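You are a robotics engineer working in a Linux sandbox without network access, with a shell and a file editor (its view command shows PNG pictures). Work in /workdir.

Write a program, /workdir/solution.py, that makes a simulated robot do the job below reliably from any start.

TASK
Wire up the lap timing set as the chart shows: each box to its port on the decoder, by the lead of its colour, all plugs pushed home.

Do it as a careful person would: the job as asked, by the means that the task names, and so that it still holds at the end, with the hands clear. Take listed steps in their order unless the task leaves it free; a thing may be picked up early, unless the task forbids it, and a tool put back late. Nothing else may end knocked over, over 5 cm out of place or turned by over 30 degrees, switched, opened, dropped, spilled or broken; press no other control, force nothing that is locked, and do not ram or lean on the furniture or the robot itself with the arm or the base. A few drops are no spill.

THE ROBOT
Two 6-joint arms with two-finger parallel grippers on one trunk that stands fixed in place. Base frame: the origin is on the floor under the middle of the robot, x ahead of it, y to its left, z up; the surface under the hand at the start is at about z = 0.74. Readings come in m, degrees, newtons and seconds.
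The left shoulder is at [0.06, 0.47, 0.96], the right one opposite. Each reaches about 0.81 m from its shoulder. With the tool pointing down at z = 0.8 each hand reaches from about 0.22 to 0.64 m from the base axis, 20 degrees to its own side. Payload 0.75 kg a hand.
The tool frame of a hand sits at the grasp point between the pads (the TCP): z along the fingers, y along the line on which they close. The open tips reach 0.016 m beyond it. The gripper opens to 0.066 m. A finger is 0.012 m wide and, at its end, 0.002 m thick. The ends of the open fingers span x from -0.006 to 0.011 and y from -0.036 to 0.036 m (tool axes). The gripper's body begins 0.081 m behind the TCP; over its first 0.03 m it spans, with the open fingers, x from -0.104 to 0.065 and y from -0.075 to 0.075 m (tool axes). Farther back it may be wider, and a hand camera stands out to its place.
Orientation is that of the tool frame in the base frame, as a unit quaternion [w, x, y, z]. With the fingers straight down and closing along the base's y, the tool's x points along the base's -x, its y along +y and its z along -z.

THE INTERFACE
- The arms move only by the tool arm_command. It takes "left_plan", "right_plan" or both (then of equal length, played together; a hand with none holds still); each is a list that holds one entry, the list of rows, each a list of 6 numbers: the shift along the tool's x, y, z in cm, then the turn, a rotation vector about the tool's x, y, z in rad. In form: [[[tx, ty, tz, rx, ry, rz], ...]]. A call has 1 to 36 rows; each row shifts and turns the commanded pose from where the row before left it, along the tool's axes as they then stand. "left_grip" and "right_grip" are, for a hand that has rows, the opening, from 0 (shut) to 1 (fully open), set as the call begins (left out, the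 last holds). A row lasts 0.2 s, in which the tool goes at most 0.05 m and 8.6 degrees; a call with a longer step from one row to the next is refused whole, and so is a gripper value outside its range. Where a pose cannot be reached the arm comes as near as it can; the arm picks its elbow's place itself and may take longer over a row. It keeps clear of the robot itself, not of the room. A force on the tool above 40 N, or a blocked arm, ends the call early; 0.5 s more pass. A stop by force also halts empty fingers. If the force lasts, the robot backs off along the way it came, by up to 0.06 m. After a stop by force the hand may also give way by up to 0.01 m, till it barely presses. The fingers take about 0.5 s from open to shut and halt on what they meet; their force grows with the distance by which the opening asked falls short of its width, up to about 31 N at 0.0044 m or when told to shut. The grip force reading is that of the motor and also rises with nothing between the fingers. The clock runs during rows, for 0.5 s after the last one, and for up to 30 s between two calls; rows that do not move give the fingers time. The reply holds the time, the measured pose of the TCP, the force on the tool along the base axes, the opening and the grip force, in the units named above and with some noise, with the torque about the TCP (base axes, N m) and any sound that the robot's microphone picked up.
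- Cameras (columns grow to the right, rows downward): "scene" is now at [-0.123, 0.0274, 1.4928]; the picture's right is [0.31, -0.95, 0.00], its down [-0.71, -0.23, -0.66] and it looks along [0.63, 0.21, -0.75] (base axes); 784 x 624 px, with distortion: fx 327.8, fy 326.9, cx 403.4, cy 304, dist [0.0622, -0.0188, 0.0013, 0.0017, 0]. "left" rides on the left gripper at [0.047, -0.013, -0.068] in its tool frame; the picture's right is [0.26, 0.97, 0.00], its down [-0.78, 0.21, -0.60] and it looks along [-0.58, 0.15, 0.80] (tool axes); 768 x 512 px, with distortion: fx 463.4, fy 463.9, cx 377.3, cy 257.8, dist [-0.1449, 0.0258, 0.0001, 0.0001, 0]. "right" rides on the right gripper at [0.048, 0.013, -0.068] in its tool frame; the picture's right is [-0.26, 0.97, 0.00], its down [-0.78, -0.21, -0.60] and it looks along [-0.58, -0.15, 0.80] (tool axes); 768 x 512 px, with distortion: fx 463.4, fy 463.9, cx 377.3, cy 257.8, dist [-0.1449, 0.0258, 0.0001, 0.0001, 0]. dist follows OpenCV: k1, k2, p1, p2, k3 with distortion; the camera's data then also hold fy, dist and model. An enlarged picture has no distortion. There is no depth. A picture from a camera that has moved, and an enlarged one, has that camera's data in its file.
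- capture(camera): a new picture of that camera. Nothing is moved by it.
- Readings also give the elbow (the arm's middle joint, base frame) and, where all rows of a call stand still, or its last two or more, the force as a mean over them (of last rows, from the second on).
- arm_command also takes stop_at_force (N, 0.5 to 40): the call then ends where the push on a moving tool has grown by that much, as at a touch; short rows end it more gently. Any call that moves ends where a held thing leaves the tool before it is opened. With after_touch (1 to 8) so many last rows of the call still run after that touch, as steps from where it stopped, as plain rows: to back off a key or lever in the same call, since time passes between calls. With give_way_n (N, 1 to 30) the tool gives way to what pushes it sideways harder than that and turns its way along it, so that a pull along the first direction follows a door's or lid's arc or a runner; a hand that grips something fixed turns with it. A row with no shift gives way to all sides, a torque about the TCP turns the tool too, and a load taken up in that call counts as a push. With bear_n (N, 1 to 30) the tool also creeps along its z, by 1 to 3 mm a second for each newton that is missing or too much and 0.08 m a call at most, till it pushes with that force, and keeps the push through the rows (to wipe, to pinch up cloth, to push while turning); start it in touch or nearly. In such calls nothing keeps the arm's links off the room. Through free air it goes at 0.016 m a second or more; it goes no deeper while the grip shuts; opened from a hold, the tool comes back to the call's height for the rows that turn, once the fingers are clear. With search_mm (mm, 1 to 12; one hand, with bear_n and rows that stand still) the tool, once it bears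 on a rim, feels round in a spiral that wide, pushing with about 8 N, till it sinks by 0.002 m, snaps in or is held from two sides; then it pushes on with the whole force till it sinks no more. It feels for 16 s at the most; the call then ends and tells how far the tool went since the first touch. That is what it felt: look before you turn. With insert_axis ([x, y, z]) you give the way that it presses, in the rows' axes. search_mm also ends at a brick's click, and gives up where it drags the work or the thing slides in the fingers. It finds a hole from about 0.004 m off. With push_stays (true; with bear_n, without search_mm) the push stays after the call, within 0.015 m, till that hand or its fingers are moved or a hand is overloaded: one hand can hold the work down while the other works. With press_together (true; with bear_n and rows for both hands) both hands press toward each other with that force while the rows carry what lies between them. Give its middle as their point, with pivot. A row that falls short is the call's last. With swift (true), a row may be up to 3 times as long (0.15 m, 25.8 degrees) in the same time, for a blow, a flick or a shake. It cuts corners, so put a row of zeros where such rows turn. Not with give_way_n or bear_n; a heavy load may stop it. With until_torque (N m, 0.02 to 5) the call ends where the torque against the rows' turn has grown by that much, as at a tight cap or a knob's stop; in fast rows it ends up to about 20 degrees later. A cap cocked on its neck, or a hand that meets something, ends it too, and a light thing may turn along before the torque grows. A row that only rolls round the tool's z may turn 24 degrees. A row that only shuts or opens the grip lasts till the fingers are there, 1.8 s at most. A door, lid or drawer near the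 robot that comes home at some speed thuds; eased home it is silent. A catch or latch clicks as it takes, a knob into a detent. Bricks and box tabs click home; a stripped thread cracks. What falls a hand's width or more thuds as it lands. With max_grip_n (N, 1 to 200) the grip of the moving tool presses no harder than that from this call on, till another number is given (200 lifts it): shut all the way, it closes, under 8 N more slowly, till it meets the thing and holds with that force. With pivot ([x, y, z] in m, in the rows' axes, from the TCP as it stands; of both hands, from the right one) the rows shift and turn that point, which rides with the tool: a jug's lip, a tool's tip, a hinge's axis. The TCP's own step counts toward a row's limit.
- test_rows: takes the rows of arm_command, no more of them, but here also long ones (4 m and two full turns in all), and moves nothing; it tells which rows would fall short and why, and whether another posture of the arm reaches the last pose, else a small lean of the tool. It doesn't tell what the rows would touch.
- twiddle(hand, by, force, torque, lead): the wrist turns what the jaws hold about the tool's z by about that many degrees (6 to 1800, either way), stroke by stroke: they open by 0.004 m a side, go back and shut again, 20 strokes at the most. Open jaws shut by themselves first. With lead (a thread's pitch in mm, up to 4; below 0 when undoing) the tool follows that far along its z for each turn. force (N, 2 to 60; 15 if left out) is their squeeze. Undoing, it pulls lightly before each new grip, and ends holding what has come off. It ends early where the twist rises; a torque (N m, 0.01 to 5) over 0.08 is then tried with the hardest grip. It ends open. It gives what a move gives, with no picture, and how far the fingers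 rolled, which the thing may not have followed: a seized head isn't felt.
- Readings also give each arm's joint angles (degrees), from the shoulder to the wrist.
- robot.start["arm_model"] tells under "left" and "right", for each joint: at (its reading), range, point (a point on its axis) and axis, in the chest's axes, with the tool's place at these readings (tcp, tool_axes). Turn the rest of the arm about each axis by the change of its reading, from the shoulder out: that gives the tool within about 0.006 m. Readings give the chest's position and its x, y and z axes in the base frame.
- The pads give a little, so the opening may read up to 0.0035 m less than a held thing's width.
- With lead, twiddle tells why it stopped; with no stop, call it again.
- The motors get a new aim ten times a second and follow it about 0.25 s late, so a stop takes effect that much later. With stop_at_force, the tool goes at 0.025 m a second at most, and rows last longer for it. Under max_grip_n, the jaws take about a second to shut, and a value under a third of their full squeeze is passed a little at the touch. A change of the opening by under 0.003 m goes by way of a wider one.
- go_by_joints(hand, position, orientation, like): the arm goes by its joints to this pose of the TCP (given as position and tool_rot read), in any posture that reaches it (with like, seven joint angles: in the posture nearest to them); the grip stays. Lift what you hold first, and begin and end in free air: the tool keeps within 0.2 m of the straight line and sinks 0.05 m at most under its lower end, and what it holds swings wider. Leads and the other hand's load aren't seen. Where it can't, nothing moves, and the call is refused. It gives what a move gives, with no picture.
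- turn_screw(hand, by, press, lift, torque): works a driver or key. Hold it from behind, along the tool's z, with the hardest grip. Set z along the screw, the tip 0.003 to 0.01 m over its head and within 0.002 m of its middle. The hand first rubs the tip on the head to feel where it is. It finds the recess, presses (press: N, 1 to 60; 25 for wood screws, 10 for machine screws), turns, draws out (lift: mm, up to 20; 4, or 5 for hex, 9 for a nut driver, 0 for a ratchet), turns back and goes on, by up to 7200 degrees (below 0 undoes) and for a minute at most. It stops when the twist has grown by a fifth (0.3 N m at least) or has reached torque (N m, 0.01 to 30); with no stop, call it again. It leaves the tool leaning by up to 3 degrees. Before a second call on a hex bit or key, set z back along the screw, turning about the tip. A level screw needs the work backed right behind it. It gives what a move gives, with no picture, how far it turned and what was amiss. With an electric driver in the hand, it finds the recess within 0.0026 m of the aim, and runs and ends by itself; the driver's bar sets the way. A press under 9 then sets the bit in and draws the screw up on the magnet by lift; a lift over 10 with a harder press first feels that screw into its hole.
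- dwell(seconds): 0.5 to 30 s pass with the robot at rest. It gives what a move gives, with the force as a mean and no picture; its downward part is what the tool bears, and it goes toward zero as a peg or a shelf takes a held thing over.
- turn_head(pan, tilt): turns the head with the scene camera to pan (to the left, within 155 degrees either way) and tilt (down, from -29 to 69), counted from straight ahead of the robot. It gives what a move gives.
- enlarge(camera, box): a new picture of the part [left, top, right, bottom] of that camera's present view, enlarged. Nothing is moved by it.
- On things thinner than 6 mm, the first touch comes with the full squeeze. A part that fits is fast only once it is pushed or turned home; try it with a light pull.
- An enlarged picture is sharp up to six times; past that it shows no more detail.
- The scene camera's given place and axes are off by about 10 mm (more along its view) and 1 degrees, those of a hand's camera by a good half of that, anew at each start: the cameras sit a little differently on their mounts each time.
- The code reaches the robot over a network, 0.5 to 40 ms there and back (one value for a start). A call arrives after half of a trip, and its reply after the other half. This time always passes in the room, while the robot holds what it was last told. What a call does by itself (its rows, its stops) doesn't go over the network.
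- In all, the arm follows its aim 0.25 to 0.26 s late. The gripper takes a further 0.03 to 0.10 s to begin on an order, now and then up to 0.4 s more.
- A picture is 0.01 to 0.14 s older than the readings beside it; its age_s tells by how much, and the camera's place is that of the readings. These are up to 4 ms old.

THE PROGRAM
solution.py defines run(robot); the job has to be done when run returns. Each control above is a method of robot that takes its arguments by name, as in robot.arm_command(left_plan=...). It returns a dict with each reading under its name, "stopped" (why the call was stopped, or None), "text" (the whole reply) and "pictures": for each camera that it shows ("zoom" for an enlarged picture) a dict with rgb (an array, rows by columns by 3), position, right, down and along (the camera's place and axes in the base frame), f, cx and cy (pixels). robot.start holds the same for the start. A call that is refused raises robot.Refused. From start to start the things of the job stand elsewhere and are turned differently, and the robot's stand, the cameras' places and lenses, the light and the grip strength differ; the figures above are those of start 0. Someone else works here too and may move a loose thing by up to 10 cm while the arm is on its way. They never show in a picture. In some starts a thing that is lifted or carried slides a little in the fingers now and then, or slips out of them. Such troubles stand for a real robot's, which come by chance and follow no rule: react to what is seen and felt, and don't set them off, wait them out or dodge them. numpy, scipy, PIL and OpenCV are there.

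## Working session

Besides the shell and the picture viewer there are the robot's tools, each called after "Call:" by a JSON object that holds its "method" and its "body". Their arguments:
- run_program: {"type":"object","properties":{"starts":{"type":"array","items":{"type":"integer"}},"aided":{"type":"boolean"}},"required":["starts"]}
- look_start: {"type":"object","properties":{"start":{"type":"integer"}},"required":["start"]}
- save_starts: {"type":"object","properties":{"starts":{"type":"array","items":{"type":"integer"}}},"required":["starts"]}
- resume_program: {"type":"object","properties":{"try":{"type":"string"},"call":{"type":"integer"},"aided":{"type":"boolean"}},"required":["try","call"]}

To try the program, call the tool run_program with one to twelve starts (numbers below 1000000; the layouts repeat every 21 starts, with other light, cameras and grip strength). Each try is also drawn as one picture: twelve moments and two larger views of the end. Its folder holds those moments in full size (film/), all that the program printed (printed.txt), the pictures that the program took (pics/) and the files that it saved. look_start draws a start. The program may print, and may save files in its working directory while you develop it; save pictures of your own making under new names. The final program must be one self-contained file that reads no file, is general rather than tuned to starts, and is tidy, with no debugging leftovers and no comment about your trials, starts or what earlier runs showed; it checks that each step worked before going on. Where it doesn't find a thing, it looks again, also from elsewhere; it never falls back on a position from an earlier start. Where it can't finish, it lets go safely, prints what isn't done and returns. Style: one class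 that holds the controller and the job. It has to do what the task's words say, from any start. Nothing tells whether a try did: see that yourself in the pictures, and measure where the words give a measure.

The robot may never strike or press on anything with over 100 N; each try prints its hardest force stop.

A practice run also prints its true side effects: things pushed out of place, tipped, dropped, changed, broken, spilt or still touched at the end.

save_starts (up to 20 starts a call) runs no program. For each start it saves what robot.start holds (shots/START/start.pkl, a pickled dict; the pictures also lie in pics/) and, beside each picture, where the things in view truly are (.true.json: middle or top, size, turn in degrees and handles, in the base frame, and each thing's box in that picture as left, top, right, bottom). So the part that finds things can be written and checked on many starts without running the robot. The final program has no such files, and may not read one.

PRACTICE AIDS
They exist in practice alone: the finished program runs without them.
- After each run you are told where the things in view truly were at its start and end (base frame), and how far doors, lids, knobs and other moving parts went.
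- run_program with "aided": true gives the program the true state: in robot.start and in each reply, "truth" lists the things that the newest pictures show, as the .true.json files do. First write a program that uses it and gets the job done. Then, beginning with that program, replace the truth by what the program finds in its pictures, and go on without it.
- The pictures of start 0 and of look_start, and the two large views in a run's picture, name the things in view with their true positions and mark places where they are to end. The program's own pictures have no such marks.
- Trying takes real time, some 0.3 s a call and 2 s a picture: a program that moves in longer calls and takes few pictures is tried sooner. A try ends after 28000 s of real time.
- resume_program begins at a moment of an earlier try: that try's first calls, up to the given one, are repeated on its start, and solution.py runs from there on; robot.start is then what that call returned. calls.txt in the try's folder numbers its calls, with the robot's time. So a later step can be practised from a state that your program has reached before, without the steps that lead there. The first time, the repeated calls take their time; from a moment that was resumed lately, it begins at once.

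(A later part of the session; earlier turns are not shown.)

```bash
cd /workdir && wc -l p1.py p3.py p4.py dev.py devsol.py solution.py && cat devsol.py
```

```text
  566 p1.py
  180 p3.py
  719 p4.py
  118 dev.py
    3 devsol.py
    3 solution.py
 1589 total
import sys; sys.path.insert(0,'/workdir')
import dev
def run(robot): dev.Dev(robot).go()
```

```bash
cd /workdir && cat p1.py && cat dev.py
```

```text
"""Wires up the lap timing set: each box to its port on the decoder, by the lead of its colour.

The printed labels on the fronts calibrate the cameras and the arms (one Kalman filter for all).
The head camera finds the plugs, a hand camera guides each grasp and each insertion.
Lengths are in metres and angles in radians unless a name or a comment says otherwise; poses are 4 x 4 matrices.
"""
from contextlib import suppress
from itertools import chain as chain_of, permutations

import cv2
import numpy as np
from scipy.spatial.transform import Rotation

HANDS = ("left", "right")
OUTWARD = {"left": 1, "right": -1}
UP = np.array([0.0, 0.0, 1.0])

# The rack's frame: origin in the decoder's middle port, x into the fronts, y to the left.
PORT_HEIGHT = 0.045
LEADS = {  # the chart's rows: label, where the two ports are along the rack, and the pin's length, width and height
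    "yellow": dict(word="LOOP", decoder=0.10, box=0.3702, pin=(0.030, 0.00635, 0.00635)),
    "red": dict(word="POWER", decoder=0.05, box=0.2351, pin=(0.010, 0.0055, 0.0055)),
    "blue": dict(word="BOARD", decoder=0.0, box=-0.215, pin=(0.009, 0.012, 0.0045)),
    "green": dict(word="LIGHTS", decoder=-0.05, box=-0.3177, pin=(0.014, 0.0035, 0.0035)),
    "white": dict(word="HORN", decoder=-0.10, box=-0.4022, pin=(0.014, 0.0035, 0.0035)),
}
PORTS = [(colour, side) for colour in LEADS for side in ("decoder", "box")]
BODIES = {colour: (0.016, 0.012) if colour == "blue" else (0.014, 0.014) for colour in LEADS}  # width, height
BODY_LENGTH, BOOT_LENGTH, BOOT_WIDTH = 0.030, 0.010, 0.008
PAINTS = {  # log(red / green) and log(blue / green), less those of the table
    "yellow": (-0.03, -1.3), "red": (0.8, 0.15), "blue": (-0.67, 0.86), "green": (-1.1, -0.3), "white": (-0.22, 0.23),
}

# A fingertip in the tool's frame, with y counted from the pad: its outline as the hand's camera sees it.
FINGER = np.array([(12.6, 9.5, -4.5), (8.0, 1.5, 16.1), (7.8, 0.2, 16.3), (-2.3, 0.2, 16.4), (-5.4, 0.2, -4.5),
                   (-5.4, 9.5, -4.5)]) / 1000
FINGER_ROOT = np.array([(-10, 0, -40), (6, 0, -40), (20, 6, -40), (20, 24, -40), (-10, 24, -40)]) / 1000
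GRIPPER = np.array([(x, side * y, z) for side in (-1, 1)  # its corners that stand out farthest
                    for x, y, z in ((8, 16, 16), (-3, 16, 16), (25, 75, -81), (-25, 75, -81), (65, 35, -62), (-104, 40, -103))]) / 1000
FINGERTIPS = (0, 0, 0.012)
FULL_GAP, PAD_GIVE, TIP_CLEARANCE = 0.066, 0.0013, 0.0015
STAND = (0.195, 0.875)  # the robot's own stand fills the room up to this x and z

TILT = np.radians(40)  # of the fingers from the vertical, so that the hand stays behind the plug it pushes in
HOVER, CLOSE_LOOK = 0.085, 0.035  # two heights over a grasp
CRUISE, CREEP = 0.875, 0.80  # the TCP's z while it travels: freely, and with another cable caught on the plug
PADS = (0.002, 0, 0.010)  # the point of the tool about which a held plug may swing
SLACK = 0.34  # a lead's other plug is dragged along once the two are farther apart than this
GATE = 0.026  # from the tip to the port, where the held plug is measured for the last time
HOME = 0.0009  # a plug that looks farther than this from its seat is pushed again
PATIENCE = 10  # setbacks before a port is left alone
PARK = (0.34, 0.47, 1.0)
USUAL_JOINTS = np.radians([40, 30, 110, 100, -25, 100])
UNWOUND_JOINTS = np.radians([40, 30, 90, 0, 90, 40])
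USUAL_STYLE = (TILT, 0.0, USUAL_JOINTS)  # of a grasp: the fingers' tilt, the hand's turn against the plug, the arm's posture
STYLES = [(tilt, flip, near) for tilt in (TILT, TILT / 2, 0.0) for flip in (0.0, np.pi) for near in (USUAL_JOINTS, UNWOUND_JOINTS)]
STIFFNESS = np.array([215.0, 280.0, 230.0])  # of the three big joints, N m per radian
USUAL_FRICTION = np.radians([(0, -0.5, -0.3), (0.18, 0.8, 0.35)])  # three big joints: their sag, and their play each way
ON_TABLE = (0.06, 0.1, 0.15, 0.005, 0.005, 0.003)  # how far a plug may be from where it is expected, as a twist
IN_HAND = (0.001, 0.1, 0.012, 0.004, 0.0007, 0.003)
FIT_NOISE = np.array([0, 0.05, 0, 0, 0, 0.002])  # from above, smaller changes of a plug's pitch and height cannot be told

# Labels: the letters' left edges in hundredths of their height, and that height on the decoder and on the box.
WORDS = {
    "LOOP": ((-113, -66, 1, 68), 0.01388, 0.01705),
    "POWER": ((-159, -101, -37, 56, 107), 0.01238, 0.0170),
    "BOARD": ((-155, -91, -29, 37, 101), 0.01278, 0.0170),
    "LIGHTS": ((-157, -107, -79, -12, 52, 106), 0.01263, 0.01596),
    "HORN": ((-127, -59, 8, 72), 0.01388, 0.0170),
}
LABEL_DROP = {"decoder": 0.02472, "box": 0.02578}
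GLYPHS = {
    "A": "22,101 0,1 13,1 18,25 38,25 43,1 54,1 35,99 | 27,78 34,35 20,35",
    "B": "1,99 1,1 29,1 39,3 49,12 52,25 49,44 37,53 45,58 49,65 49,87 42,95 35,99"
         " | 14,48 29,48 36,42 39,25 33,12 14,12 | 14,89 28,89 35,84 37,70 32,61 14,59",
    "D": "1,100 1,1 37,1 47,11 51,24 51,85 44,93 36,98 | 14,89 32,87 37,77 37,21 34,14 27,10 14,10",
    "E": "1,99 1,1 38,1 38,10 14,10 14,47 34,47 34,57 14,57 14,89 38,89 38,99",
    "G": "14,100 5,90 1,76 1,31 3,13 9,4 18,-1 32,-1 43,9 46,0 53,0 53,49 28,49 28,40 41,38 41,20 33,11 26,9"
         " 17,14 14,31 17,84 22,89 33,89 39,82 39,68 52,68 52,88 45,96 37,100",
    "H": "1,99 1,1 14,1 14,46 39,46 39,1 53,1 53,99 40,99 40,57 14,57 14,99",
    "I": "1,99 1,1 13,1 13,99",
    "L": "1,99 1,1 38,1 38,10 14,10 14,99",
    "N": "1,99 1,1 11,1 11,67 40,1 49,1 49,99 38,99 38,36 10,99",
    "O": "28,101 9,96 3,88 0,74 0,27 3,12 11,3 26,-1 38,-1 48,7 54,19 54,30 52,86 43,98"
         " | 27,90 38,86 41,76 41,19 37,13 30,10 18,13 14,26 14,81 19,88",
    "P": "32,99 0,99 0,0 13,0 13,46 38,49 46,56 49,64 47,88 40,96 | 14,90 29,90 35,84 35,66 30,57 14,57",
    "R": "1,100 1,1 14,1 14,46 24,46 38,1 50,1 37,49 48,63 48,87 42,94 33,98 | 14,90 29,90 35,83 35,68 28,58 14,58",
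    "S": "22,100 11,97 4,91 1,82 1,71 6,58 35,31 37,17 33,11 24,9 17,15 12,30 1,28 3,12 10,3 20,-1 30,-1 40,2"
         " 47,9 50,19 50,30 41,45 15,69 13,81 17,87 27,89 34,83 37,71 48,74 48,78 40,95",
    "T": "1,100 1,89 17,89 17,1 30,1 30,89 47,89 47,100",
    "W": "1,100 16,1 27,1 41,72 55,1 65,1 81,100 70,100 59,30 46,99 36,99 22,30 12,100",
}

# The filter's state: the rack (x, y, z, yaw), the head camera's error, and for each arm its joint offsets,
# its camera's error, a shift of its foot, and what is left over at the pose of its latest picture.
RACK, HEAD = slice(0, 4), slice(4, 10)
OFFSETS = {"left": slice(10, 16), "right": slice(31, 37)}
MOUNT = {"left": slice(16, 22), "right": slice(37, 43)}
FOOT = {"left": slice(22, 25), "right": slice(43, 46)}
LOCAL = {"left": slice(25, 31), "right": slice(46, 52)}
LOCAL_SPREAD = np.array([0.002] * 3 + [0.0004] * 3)
ARM_SPREAD = np.r_[[0.015] * 3, [0.035] * 3, [0.01] * 3, [0.005] * 3, [0.002] * 3, LOCAL_SPREAD]
SPREAD = np.r_[0.04, 0.08, 0.003, 0.06, [0.015] * 3, [0.01] * 3, ARM_SPREAD, ARM_SPREAD]


def pose_of(axes=np.eye(3), at=(0, 0, 0)):
    pose = np.eye(4)
    pose[:3, :3], pose[:3, 3] = axes, at
    return pose


def turn(vector):
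    return cv2.Rodrigues(np.array(vector, float))[0]


def twist(values):
    """The pose that turns by the first three values and shifts by the last three."""
    return pose_of(turn(values[:3]), values[3:])


def untwist(pose):
    return np.r_[Rotation.from_matrix(pose[:3, :3]).as_rotvec(), pose[:3, 3]]


def inverse(pose):
    return pose_of(pose[:3, :3].T, -pose[:3, :3].T @ pose[:3, 3])


def carry(pose, points):
    return np.asarray(points) @ pose[:3, :3].T + pose[:3, 3]


def shifted(pose, x=0.0, y=0.0, z=0.0):
    """The pose moved along the axes of the frame that it is given in."""
    return pose_of(at=(x, y, z)) @ pose


def distance(pose, other):
    return np.linalg.norm(pose[:3, 3] - other[:3, 3])


def yaw_of(pose):
    return np.arctan2(pose[1, 0], pose[0, 0])


def pitch_of(pose):
    return np.arcsin(pose[2, 0])


def slopes(function, values, step=1e-5):
    """A function's flattened value and its Jacobian."""
    value = function(values).ravel()
    return value, np.transpose([(function(values + step * unit).ravel() - value) / step for unit in np.eye(len(values))])


def project(view, points):
    """Pixels of points that are given in the camera's frame; far outside the picture for those it cannot see."""
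    depth = np.maximum(points[..., 2], 1e-3)
    x, y = points[..., 0] / depth, points[..., 1] / depth
    k1, k2, p1, p2 = view.get("dist", np.zeros(5))[:4]
    square = x * x + y * y
    gain = 1 + k1 * square + k2 * square * square
    column = view["f"] * (x * gain + 2 * p1 * x * y + p2 * (square + 2 * x * x)) + view["cx"]
    row = view.get("fy", view["f"]) * (y * gain + 2 * p2 * x * y + p1 * (square + 2 * y * y)) + view["cy"]
    return np.where((square < 2.2)[..., None], np.stack([column, row], -1), -1e4)


def within(view, pixels, border=1):
    height, width = view["rgb"].shape[:2]
    return ((pixels > border) & (pixels < (width - 1 - border, height - 1 - border))).all(-1)


def sample(image, pixels):
    return cv2.remap(image, pixels.astype(np.float32), None, cv2.INTER_LINEAR, borderMode=cv2.BORDER_REPLICATE)


def outline(width, height, bevel=0.0002):
    """Points around a section: a circle where width and height agree, else a rectangle with rounded corners."""
    radius = width / 2 if width == height else bevel
    angles = (np.arange(24) + 0.5) * np.pi / 12
    around = np.c_[np.cos(angles), np.sin(angles)]
    return around * radius + np.sign(around) * (width / 2 - radius, height / 2 - radius)


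def front_mark(layers, margin, x=0.0):
    """A pattern on the fronts, from layers of (polygons in the rack's y and z, shade)."""
    def lift(points):
        return np.c_[np.full(len(points), x), points]
    corners = np.vstack([polygon for polygons, _ in layers for polygon in polygons])
    low, high = corners.min(0) - margin, corners.max(0) + margin
    cell = lift([low, (high[0], low[1]), high, (low[0], high[1])])
    return dict(layers=[([lift(polygon) for polygon in polygons], shade) for polygons, shade in layers],
                cell=cell, centre=cell.mean(0))


def front_marks():
    """The ten labels as whole words, and the finer marks: their letters and the ports."""
    words, details = [], []
    for colour, lead in LEADS.items():
        starts, *heights = WORDS[lead["word"]]
        for side, height in zip(("decoder", "box"), heights):
            ink = -1 if side == "box" and colour in ("yellow", "white") else 1
            letters = []
            for letter, start in zip(lead["word"], starts):
                parts = [np.array([corner.split(",") for corner in part.split()], float) for part in GLYPHS[letter].split("|")]
                letters.append([(part + (start, -50)) * (-height / 100, height / 100) + (lead[side], -LABEL_DROP[side])
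                                for part in parts])
            words.append(front_mark([(sum(letters, []), ink)], 0.15 * height))
            details += [front_mark([(parts, ink)], (0.1 * height, 0.2 * height))
                        for letter, parts in zip(lead["word"], letters) if letter != "I"]
            _, width, height = lead["pin"]
            rim, hole = (outline(width + grown, height + grown) + (lead[side], 0) for grown in (0.0023, 0.0007))
            details.append(front_mark([([rim], 0.4 + 0.4 * ink), ([hole], -1)], 0.0015, x=-0.0004))
    return words, details


def finger_marks(gap):
    marks = []
    for side in (-1, 1):
        def place(points):
            return (points + (0, gap / 2, 0)) * (1, side, 1)
        cell = place(np.array([(-4, -4, 16), (13, -4, 16), (13, 7, 16), (-4, 7, 16)]) / 1000)
        marks.append(dict(layers=[([place(FINGER)], -1)], cell=cell, centre=place(FINGER[2]),
                          solid=place(np.vstack([FINGER, FINGER_ROOT]))))
    return marks


def match(view, mark, to_camera, reach):
    """Where a mark's centre shows within reach (pixels, each way) of its expected place, and how well it fits."""
    cell = project(view, carry(to_camera, mark["cell"]))
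    if (cell < -5e3).any() or not 30 < cv2.contourArea(cell.astype(np.float32)) < 6e4:
        return None, 0
    corner = np.floor(cell.min(0)).astype(int)
    size = np.ceil(cell.max(0)).astype(int) - corner + 1
    low = np.maximum(corner - reach, 0)
    high = np.minimum(corner + size + reach, view["grey"].shape[::-1])
    if (high - low < size + 2).any():
        return None, 0
    canvas = np.zeros(size[::-1] * 4, np.float32)
    for polygons, shade in mark["layers"]:
        drawn = [(project(view, carry(to_camera, polygon)) - corner) * 64 + 24 for polygon in polygons]
        cv2.fillPoly(canvas, [np.round(polygon).astype(np.int32) for polygon in drawn], shade, shift=4)
    pattern = cv2.GaussianBlur(cv2.resize(canvas, tuple(size), interpolation=cv2.INTER_AREA), (0, 0), 1.0)
    mask = cv2.fillConvexPoly(np.zeros_like(pattern), np.round(cell - corner).astype(np.int32), 1)
    scores = cv2.matchTemplate(view["grey"][low[1]:high[1], low[0]:high[0]], pattern, cv2.TM_CCOEFF_NORMED, mask=mask)
    scores[~(np.abs(scores) <= 1)] = 0
    row, column = np.unravel_index(scores.argmax(), scores.shape)
    if not (0 < row < len(scores) - 1 and 0 < column < scores.shape[1] - 1):
        return None, 0
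    peak = np.array([column + summit(*scores[row, column - 1:column + 2]), row + summit(*scores[row - 1:row + 2, column])])
    return project(view, carry(to_camera, mark["centre"])) + low + peak - corner, scores[row, column]


def summit(before, top, after):
    """Where a parabola through three samples peaks, counted from the middle one."""
    return 0.5 * (before - after) / np.minimum(before - 2 * top + after, -1e-9)


def fuse(predict, seen, noise, mean, cov, start=None, rounds=3):
    """Iterated Kalman update that discounts outliers. Rows of seen belong together; also returns their misfits."""
    estimate = mean if start is None else start
    weights = np.ones(len(seen))
    for _ in range(rounds):
        value, jacobian = slopes(predict, estimate)
        innovation = seen.ravel() - value + jacobian @ (estimate - mean)
        for _ in range(5):
            variance = np.repeat(noise ** 2 / weights, seen[0].size)
            gain = np.linalg.solve(jacobian @ cov @ jacobian.T + np.diag(variance), jacobian @ cov).T
            step = gain @ innovation
            misfit = np.linalg.norm((innovation - jacobian @ step).reshape(len(seen), -1), axis=1) / noise
            weights = 1 / (1 + (misfit / 2.5) ** 2)
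        estimate = mean + step
    cov = cov - gain @ jacobian @ cov
    return estimate, (cov + cov.T) / 2, misfit


def ramp(values, low, high):
    return np.clip((values - low) / (high - low), 0, 1)


def paint_maps(rgb):
    """For each lead's colour, and for black, how surely each pixel has it. The brown table is the yardstick."""
    logs = np.log(cv2.GaussianBlur(rgb.astype(np.float32), (0, 0), 0.7) + 8)
    light = logs[..., 1]
    tint = logs[..., ::2] - light[..., None]
    brown = (tint[..., 0] > 0.08) & (tint[..., 0] < 0.5) & (tint[..., 1] < -0.08) & (tint[..., 1] > -0.55)
< truncated lines 287-433 >
...e(30):
        now, jacobian = forward(chain, joints, True)
        error = np.r_[cv2.Rodrigues(pose[:3, :3] @ now[:3, :3].T)[0].ravel(), pose[:3, 3] - now[:3, 3]]
        if np.abs(error).max() < 5e-5:
            return joints
        step = np.linalg.solve(jacobian.T @ jacobian + 1e-5 * np.eye(6), jacobian.T @ error)
        joints = joints + step * min(1, 0.3 / np.abs(step[:3]).max(), 0.8 / np.abs(step).max())
    return joints if np.abs(error).max() < 2e-3 else None


def place_tcp(chain, position, joints):
    """The joint angles with the first three changed so that the TCP is at a position."""
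    for _ in range(4):
        now, jacobian = forward(chain, joints, True)
        lever = jacobian[3:, :3]
        step = np.linalg.solve(lever.T @ lever + 1e-5 * np.eye(3), lever.T @ (position - now[:3, 3]))
        joints = joints + np.r_[step.clip(-0.3, 0.3), 0, 0, 0]
    return joints


def waypoints(chain, start, goal, stride):
    """Joint angles along a way on which the TCP goes straight and the wrist's joints turn evenly.

    A straight wrist would leave two joints undecided, so it is passed in one plain bend."""
    begin, end = (forward(chain, joints)[:3, 3] for joints in (start, goal))
    count = int(max(np.linalg.norm(end - begin) / stride, np.abs(goal - start).max() / 0.16)) + 1
    way = [start]
    for share in np.arange(1, count + 1) / count:
        joints = start + share * (goal - start)
        side = np.copysign(1, joints[4])
        for bend in ((-0.035, 0.096) if side * way[-1][4] < 0 else ()) + (max(abs(joints[4]), 0.045),):
            way.append(place_tcp(chain, begin + share * (end - begin), np.r_[joints[:4], side * bend, joints[5]]))
    return way[1:]


def margin(chain, joints):
    """How far the nearest joint is from its limit, or the elbow or the wrist from being straight."""
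    return min((joints - chain["limits"][:, 0]).min(), (chain["limits"][:, 1] - joints).min(), (joints[2] - 0.3) / 2,
               1.5 * abs(joints[4]) - 0.03)


def posture(chain, pose, near):
    """The joint angles for a tool pose whose wrist is wound most like near. They may pass a limit a little."""
    joints = solve(chain, pose, near)
    if joints is None:
        return None
    wrists = np.array([joints[3:], joints[3:] * (1, -1, 1) + (np.pi, 0, np.pi)])
    wrists = (wrists + np.pi) % (2 * np.pi) - np.pi
    wrists = np.vstack([wrists + 2 * np.pi * np.array([a, 0, b]) for a in (-1, 0, 1) for b in (-1, 0, 1)])
    beyond = np.abs(wrists - wrists.clip(*chain["limits"][3:].T)).sum(1)
    change = wrists - near[3:]
    cost = 60 * beyond + np.abs(change).sum(1) + 3 * np.abs(change[:, 0] + change[:, 2])
    return np.r_[joints[:3], wrists[cost.argmin()]]


def tool_axes(yaw, tilt):
    """The fingers point down, tilted ahead, and the hand's camera rides above them."""
    return turn(yaw * UP) @ turn((0, -tilt, 0)) @ np.diag([1.0, -1.0, -1.0])


def grasp_of(colour, tilt=TILT, along=0.0, skew=0.0):
    """The tool's pose in a lying plug's frame, with the pads this far ahead of the body's middle and turned by skew."""
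    axes = tool_axes(0, tilt)
    tips = FINGER[2:4] @ axes.T
    place = (0.0055 * np.sin(tilt) - tips[:, 0].mean(), 0, TIP_CLEARANCE - tips[:, 2].min() - BODIES[colour][1] / 2)
    return pose_of(turn(skew * UP), (along, 0, 0)) @ pose_of(axes, place)


def between_pads(held):
    """A plug's pose in the tool's frame, centred and squared as the shut fingers leave it."""
    axis = held[:3, 0] * (1, 0, 1)
    axis, side = axis / np.linalg.norm(axis), np.array([0, np.sign(held[1, 1]), 0])
    return pose_of(np.c_[axis, side, np.cross(axis, side)], held[:3, 3] * (1, 0, 1))


def swung(held, angle):
    """A plug's pose in the tool's frame after it has swung between the pads."""
    return pose_of(turn((0, angle, 0)), PADS) @ shifted(held, *np.negative(PADS))


def tilt_of(held):
    """How far the fingers are tilted when the plug that they hold is level."""
    return np.arctan(held[2, 0] / held[0, 0])


def tip_of(colour):
    return BODY_LENGTH / 2 + LEADS[colour]["pin"][0]


def drape(colour):
    """The course of a lead's cable once both ends are home, as a polygon in the rack's x and y (mm)."""
    right, left = sorted(LEADS[colour][side] for side in ("decoder", "box"))
    angles = np.linspace(0, np.pi, 41)
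    x = -0.04 - (0.19 - 0.31 * (left - right)) * np.sin(angles).clip(0) ** 0.74
    y = (left + right) / 2 + (left - right) / 2 * np.sign(np.cos(angles)) * np.abs(np.cos(angles)) ** 0.74
    return 1000 * np.vstack([(0.2, left), np.c_[x, y], (0.2, right)]).astype(np.float32)


def paint_at(view, to_camera, points, colours):
    """How surely any of the colours shows at each of the points."""
    pixels = project(view, carry(to_camera, points))
    return np.max([sample(view["paint"][colour], pixels[None])[0] for colour in colours], axis=0) * within(view, pixels)


def overlaid(view, to_camera, colour):
    """The places along a plug at which another lead's cable lies over it. The steel pin would pass for white."""
    places, others = [], set(LEADS) - {colour}
    for length, half, height, colours in (((-0.013, 0.013), 0.004, BODIES[colour][1] / 2, others),
                                          ((0.018, tip_of(colour) - 0.001), 0.001, 0.002, others - {"white"})):
        for x in np.arange(*length, 0.001):
            points = np.array([(x, y, height) for y in np.linspace(-half, half, 9)])
            foreign = (paint_at(view, to_camera, points, colours) > 0.9) & (paint_at(view, to_camera, points, [colour]) < 0.3)
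            if foreign.mean() > (0.3 if half > 0.002 else 0.7):
                places.append(x)
    return np.array(places)


def shoulder(view, to_camera, colour):
    """How clearly a plug's coloured body and its dark boot show where they should meet."""
    body, boot = (np.insert(patch(length, (-0.002, 0.002), 0.0005), 2, BOOT_WIDTH / 2, axis=1)
                  for length in ((-0.0148, -0.006), (-0.024, -0.0152)))
    light, dark = (sample(view["grey"], project(view, carry(to_camera, points))[None]).mean() for points in (body, boot))
    return paint_at(view, to_camera, body * (1, 2, 1), [colour]).mean() * np.clip(1.5 * (light - dark), 0, None) ** 0.5


def flanks(view, to_camera, length, width=(0.010, 0.014)):
    """How much cable shows beside a stretch of a plug, to its left and to its right (m of a cable's run along it)."""
    strip = np.insert(patch(length, width, 0.001), 2, 0.007, axis=1)
    return np.array([paint_at(view, to_camera, strip * (1, side, 1), LEADS).mean() for side in (1, -1)]) * np.ptp(length)


class Setback(Exception):
    """A step has not worked."""

"""Development wrapper: logs calls, keeps views, prints short traces."""
import pickle, time, traceback
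import numpy as np, cv2
SRC=''.join(open('/workdir/'+f).read() for f in('p1.py','p3.py','p4.py'))
exec(compile(SRC,'core','exec'))
np.set_printoptions(precision=1,suppress=True,linewidth=200)
_print=print
class Spy:
    def __init__(s,r,log,start=None): s.r=r; s.start=start or r.start; s.Refused=r.Refused; s.n=0; s.log=log; s.truth=None
    def __getattr__(s,name):
        def f(**kw):
            try: rep=getattr(s.r,name)(**kw)
            except s.Refused as e:
                s.n+=1; s.log.append(dict(n=s.n,call=name,kw=kw,rep={'text':'REFUSED '+str(e)})); s.owner.t('REFUSED',name,e); s.owner.events.append('refused'); raise
            s.n+=1
            if rep.get('truth'): s.truth=rep['truth']
            s.log.append(dict(n=s.n,call=name,kw=kw,rep={k:v for k,v in rep.items() if k!='pictures'}))
            return rep
        return f
class Dev(Wirer):
    def __init__(s,robot,resume=None):
        s.log=[]; s.lines=open('trace.txt','w'); s.views=[]; s.brief=[]; s.events=[]
        snap=pickle.load(open('/workdir/runs/%s/snap%03d.pkl'%resume,'rb')) if resume else None
        super().__init__(Spy(robot,s.log,snap and snap['start'])); s.robot.owner=s
        if snap:
            s.__dict__.update(snap['dict']); s.robot.n=resume[1]; s.resumed=True
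        global print
        print=lambda *a,**k:(s.t('PRINT',*a),None if 'file' in k or ' end: ' in str(a[0]) else _print(*a),s.events.append(str(a[0]).split(': ')[-1][:38].replace('the ','').replace(' ','_')))
    def t(s,*a): _print(s.robot.n,*a,file=s.lines,flush=True)
    def snap(s):
        d={k:v for k,v in s.__dict__.items() if k not in('robot','log','lines','views','overview','words','details','brief','events','head')}
        d['head']={k:v for k,v in s.head.items() if k not in('paint','grey')}
        d['reading']={k:v for k,v in s.reading.items() if k!='pictures'}
        pickle.dump(dict(dict=d,start={k:v for k,v in s.robot.start.items() if k!='pictures'}),open('snap%03d.pkl'%s.robot.n,'wb'))
    def survey(s):
        s.snap(); super().survey()
    def make_view(s,camera,picture):
        v=super().make_view(camera,picture)
        s.views.append(dict(n=s.robot.n,camera=camera,meta={k:x for k,x in picture.items() if k!='rgb'},reading={k:x for k,x in s.reading.items() if k not in('pictures','truth')},state=s.state.copy(),cov=s.cov.copy(),held=s.held,open=list(s.open_ports),truth=s.robot.truth,mount=dict(s.mount)))
        cv2.imwrite(f'v{s.robot.n:03d}.jpg',picture['rgb'][...,::-1],[1,96]); return v
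    def look(s,hand):
        v=super().look(hand); s.t('  look marks',v['marks']); return v
    def send(s,hand,rows,**o):
        r=super().send(hand,rows,**o)
        if r: s.t('    TROUBLE',r); s.events.append('stop')
        if s.reading.get('heard'): s.t('    heard',s.reading['heard'])
        if 'pop' in s.reading.get('heard',''): s.events.append('POP')
        return r
    def drive(s,hand,goals,**o):
        q0=s.joints(hand); fr=s.friction[hand].copy()
        try: super().drive(hand,goals,**o)
        finally:
            q=s.joints(hand); ch=s.chain[hand]; A,B=forward(ch,q),forward(ch,goals[-1])
            s.log[-1].update(hand=hand,q0=q0,goals=goals,q=q,aim=s.aim[hand].copy(),fr=fr)
            s.t('    drive',hand[0],np.round(B[:3,3]*1000).astype(int),'err',(A-B)[:3,3]*1000,'rot %.1f'%np.degrees(np.linalg.norm(untwist(inverse(B)@A)[:3])),'q',np.round(np.degrees(q)).astype(int),'dq',np.degrees(q-goals[-1])[3:],'F',s.reading[hand+'_wrist_force'],s.reading['stopped'] or '')
    def spot_plug(s,view,plug,reach):
        p=super().spot_plug(view,plug,reach); s.t('  spot',p['pose'][:3,3]*1000,'yaw %.0f pitch %.0f'%(np.degrees(yaw_of(p['pose'])),np.degrees(np.arcsin(p['pose'][2,0]))),s.true(p['colour'],p['pose'])); return p
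    def true(s,c,pose):
        T=[t for t in s.robot.truth or [] if t['name']==c+' plug']
        if not T: return ''
        cen=carry(pose,((LEADS[c]['pin'][0]-.01)/2,0,0)); t=min(T,key=lambda t:np.linalg.norm(cen-t['centre']))
        return 'TRUTH err %s yaw %.0f tilt %s'%((cen-t['centre'])*1000,(t['yaw']+270)%360-180,t.get('tilt'))
    def measure_held(s,hand,colour):
        b=s.held; r=super().measure_held(hand,colour); d=untwist(inverse(b)@s.held)
        s.t('  held',bool(r[0]),np.round(r[1][[0,-1]]*1000) if len(r[1]) else '',np.degrees(d[1:3]),d[3:]*1000,'tilt %.0f pitch %.0f'%(np.degrees(tilt_of(s.held)),np.degrees(pitch_of(s.tool(hand)@s.held))),'gap',s.reading[hand+'_finger_gap'],s.true(colour,s.tool(hand)@s.held))
        if s.caught: s.events.append('hook')
        return r
    def choose_order(s):
        o=super().choose_order(); s.t('ORDER',''.join(c[0] for c in o),' '.join('%s%s:%.1f'%(p[0][0],p[1][0],s.hazard(o[0],g['pose'],p)) for g,p in s.pairs if p[0]!=o[0] and s.hazard(o[0],g['pose'],p)>0)); return o
    def withdraw(s,*a):
        r=super().withdraw(*a)
        if not r: s.t('  STUCK'); s.events.append('stuck')
        return r
    def grip(s,hand,gap):
        g=super().grip(hand,gap); s.t('  grip',gap,g); return g
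    def press(s,hand,port,roll,place,force):
        tip=super().press(hand,port,roll,place,force)
        s.t('      press',np.array(place)*1000,force,'->',tip*1000,'F',s.reading[hand+'_wrist_force']); return tip
    def feel(s,hand,port,roll,height):
        r=super().feel(hand,port,roll,height); s.t('  FEEL h',height*1000,'roll %.0f'%np.degrees(roll),r and round(r*1000,1))
        if r is None: s.events.append('nocatch')
        return r
    def push_home(s,hand,port,roll,touch):
        ok=super().push_home(hand,port,roll,touch); s.t('  PUSH',ok,s.tip(hand,port)*1000)
        if not ok: s.events.append('miss')
        return ok
    def lift(s,hand,colour,places,height):
        r=super().lift(hand,colour,places,height)
        if len(places)>1: s.t('  COVERED',np.round(places[[0,-1]]*1000),r); s.events.append('across' if r else 'along')
        return r
    def shortfall(s,hand,port):
        g=super().shortfall(hand,port); s.t('  SHORTFALL',port,hand,g and round(g*1000,1)); s.gaps.append('-' if g is None else '%.1f'%(g*1000)); return g
    def reseat(s,*a): s.brief.append('RESEAT'); super().reseat(*a)
    def scout(s): s.brief.append('SCOUT'); s.t('SCOUT'); return super().scout()
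    def inspect(s):
        s.snap(); s.t('INSPECT'); s.gaps=[]; s.events=[]; n=s.robot.n; super().inspect(); s.brief.append(f"{n}:gaps[{' '.join(s.gaps)}]{''.join('+'+e for e in s.events)}")
    def loose_plugs(s,views):
        P=super().loose_plugs(views); s.t('SURVEY',[v['marks'] for v in views],' '.join('%s(%d,%d,%d|%.1f)'%(p['colour'][0],*(p['pose'][:2,3]*1000),np.degrees(yaw_of(p['pose'])),p['score']) for p in sorted(P,key=lambda p:-p['pose'][1,3]))); return P
    def choose_mover(s,plug,port):
        r=super().choose_mover(plug,port); s.t('MOVER',r[0],np.degrees(r[1][:2]),np.degrees(r[1][2])); return r
    def choose_spot(s,pose,port,holds):
        r=super().choose_spot(pose,port,holds); s.t('  SPOT',r[0][:2,3]*1000,round(np.degrees(yaw_of(r[0])))); return r
    def work(s,plug,port,hand):
        s.events=[]; n=s.robot.n; s.t('JOB',port,hand,plug['pose'][:2,3]*1000,round(np.degrees(yaw_of(plug['pose']))))
        super().work(plug,port,hand); s.brief.append(f"{n}:{port[0][0]}{port[1][0]}{(hand or 'shift')[0].upper()}{'!' if hand and port in s.open_ports else ''}{''.join('+'+e for e in s.events)}")
        if s.robot.n>s.limit: raise RuntimeError('too many calls')
    limit=900; resumed=False
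    def prepare(s):
        if s.resumed: return
        super().prepare(); s.t('RACK',s.state[:3]*1000,np.degrees(s.state[3]),s.fingers_seen,[np.degrees(s.state[OFFSETS[h]]) for h in HANDS])
        if s.events: s.brief.append('prep+'+'+'.join(s.events))
    def go(s,what=None):
        t0=time.process_time()
        try: (what or Dev.run)(s)
        except Exception: _print(traceback.format_exc()[-700:]); s.t(traceback.format_exc())
        finally:
            _print(' '.join(s.brief),'| calls',s.robot.n,'cpu %.0f'%(time.process_time()-t0),'t',s.reading.get('time_s')); s.t('BRIEF',' '.join(s.brief))
            pickle.dump(dict(log=s.log,views=s.views,start={k:v for k,v in s.robot.start.items()},state=s.state),open('log.pkl','wb'))
```

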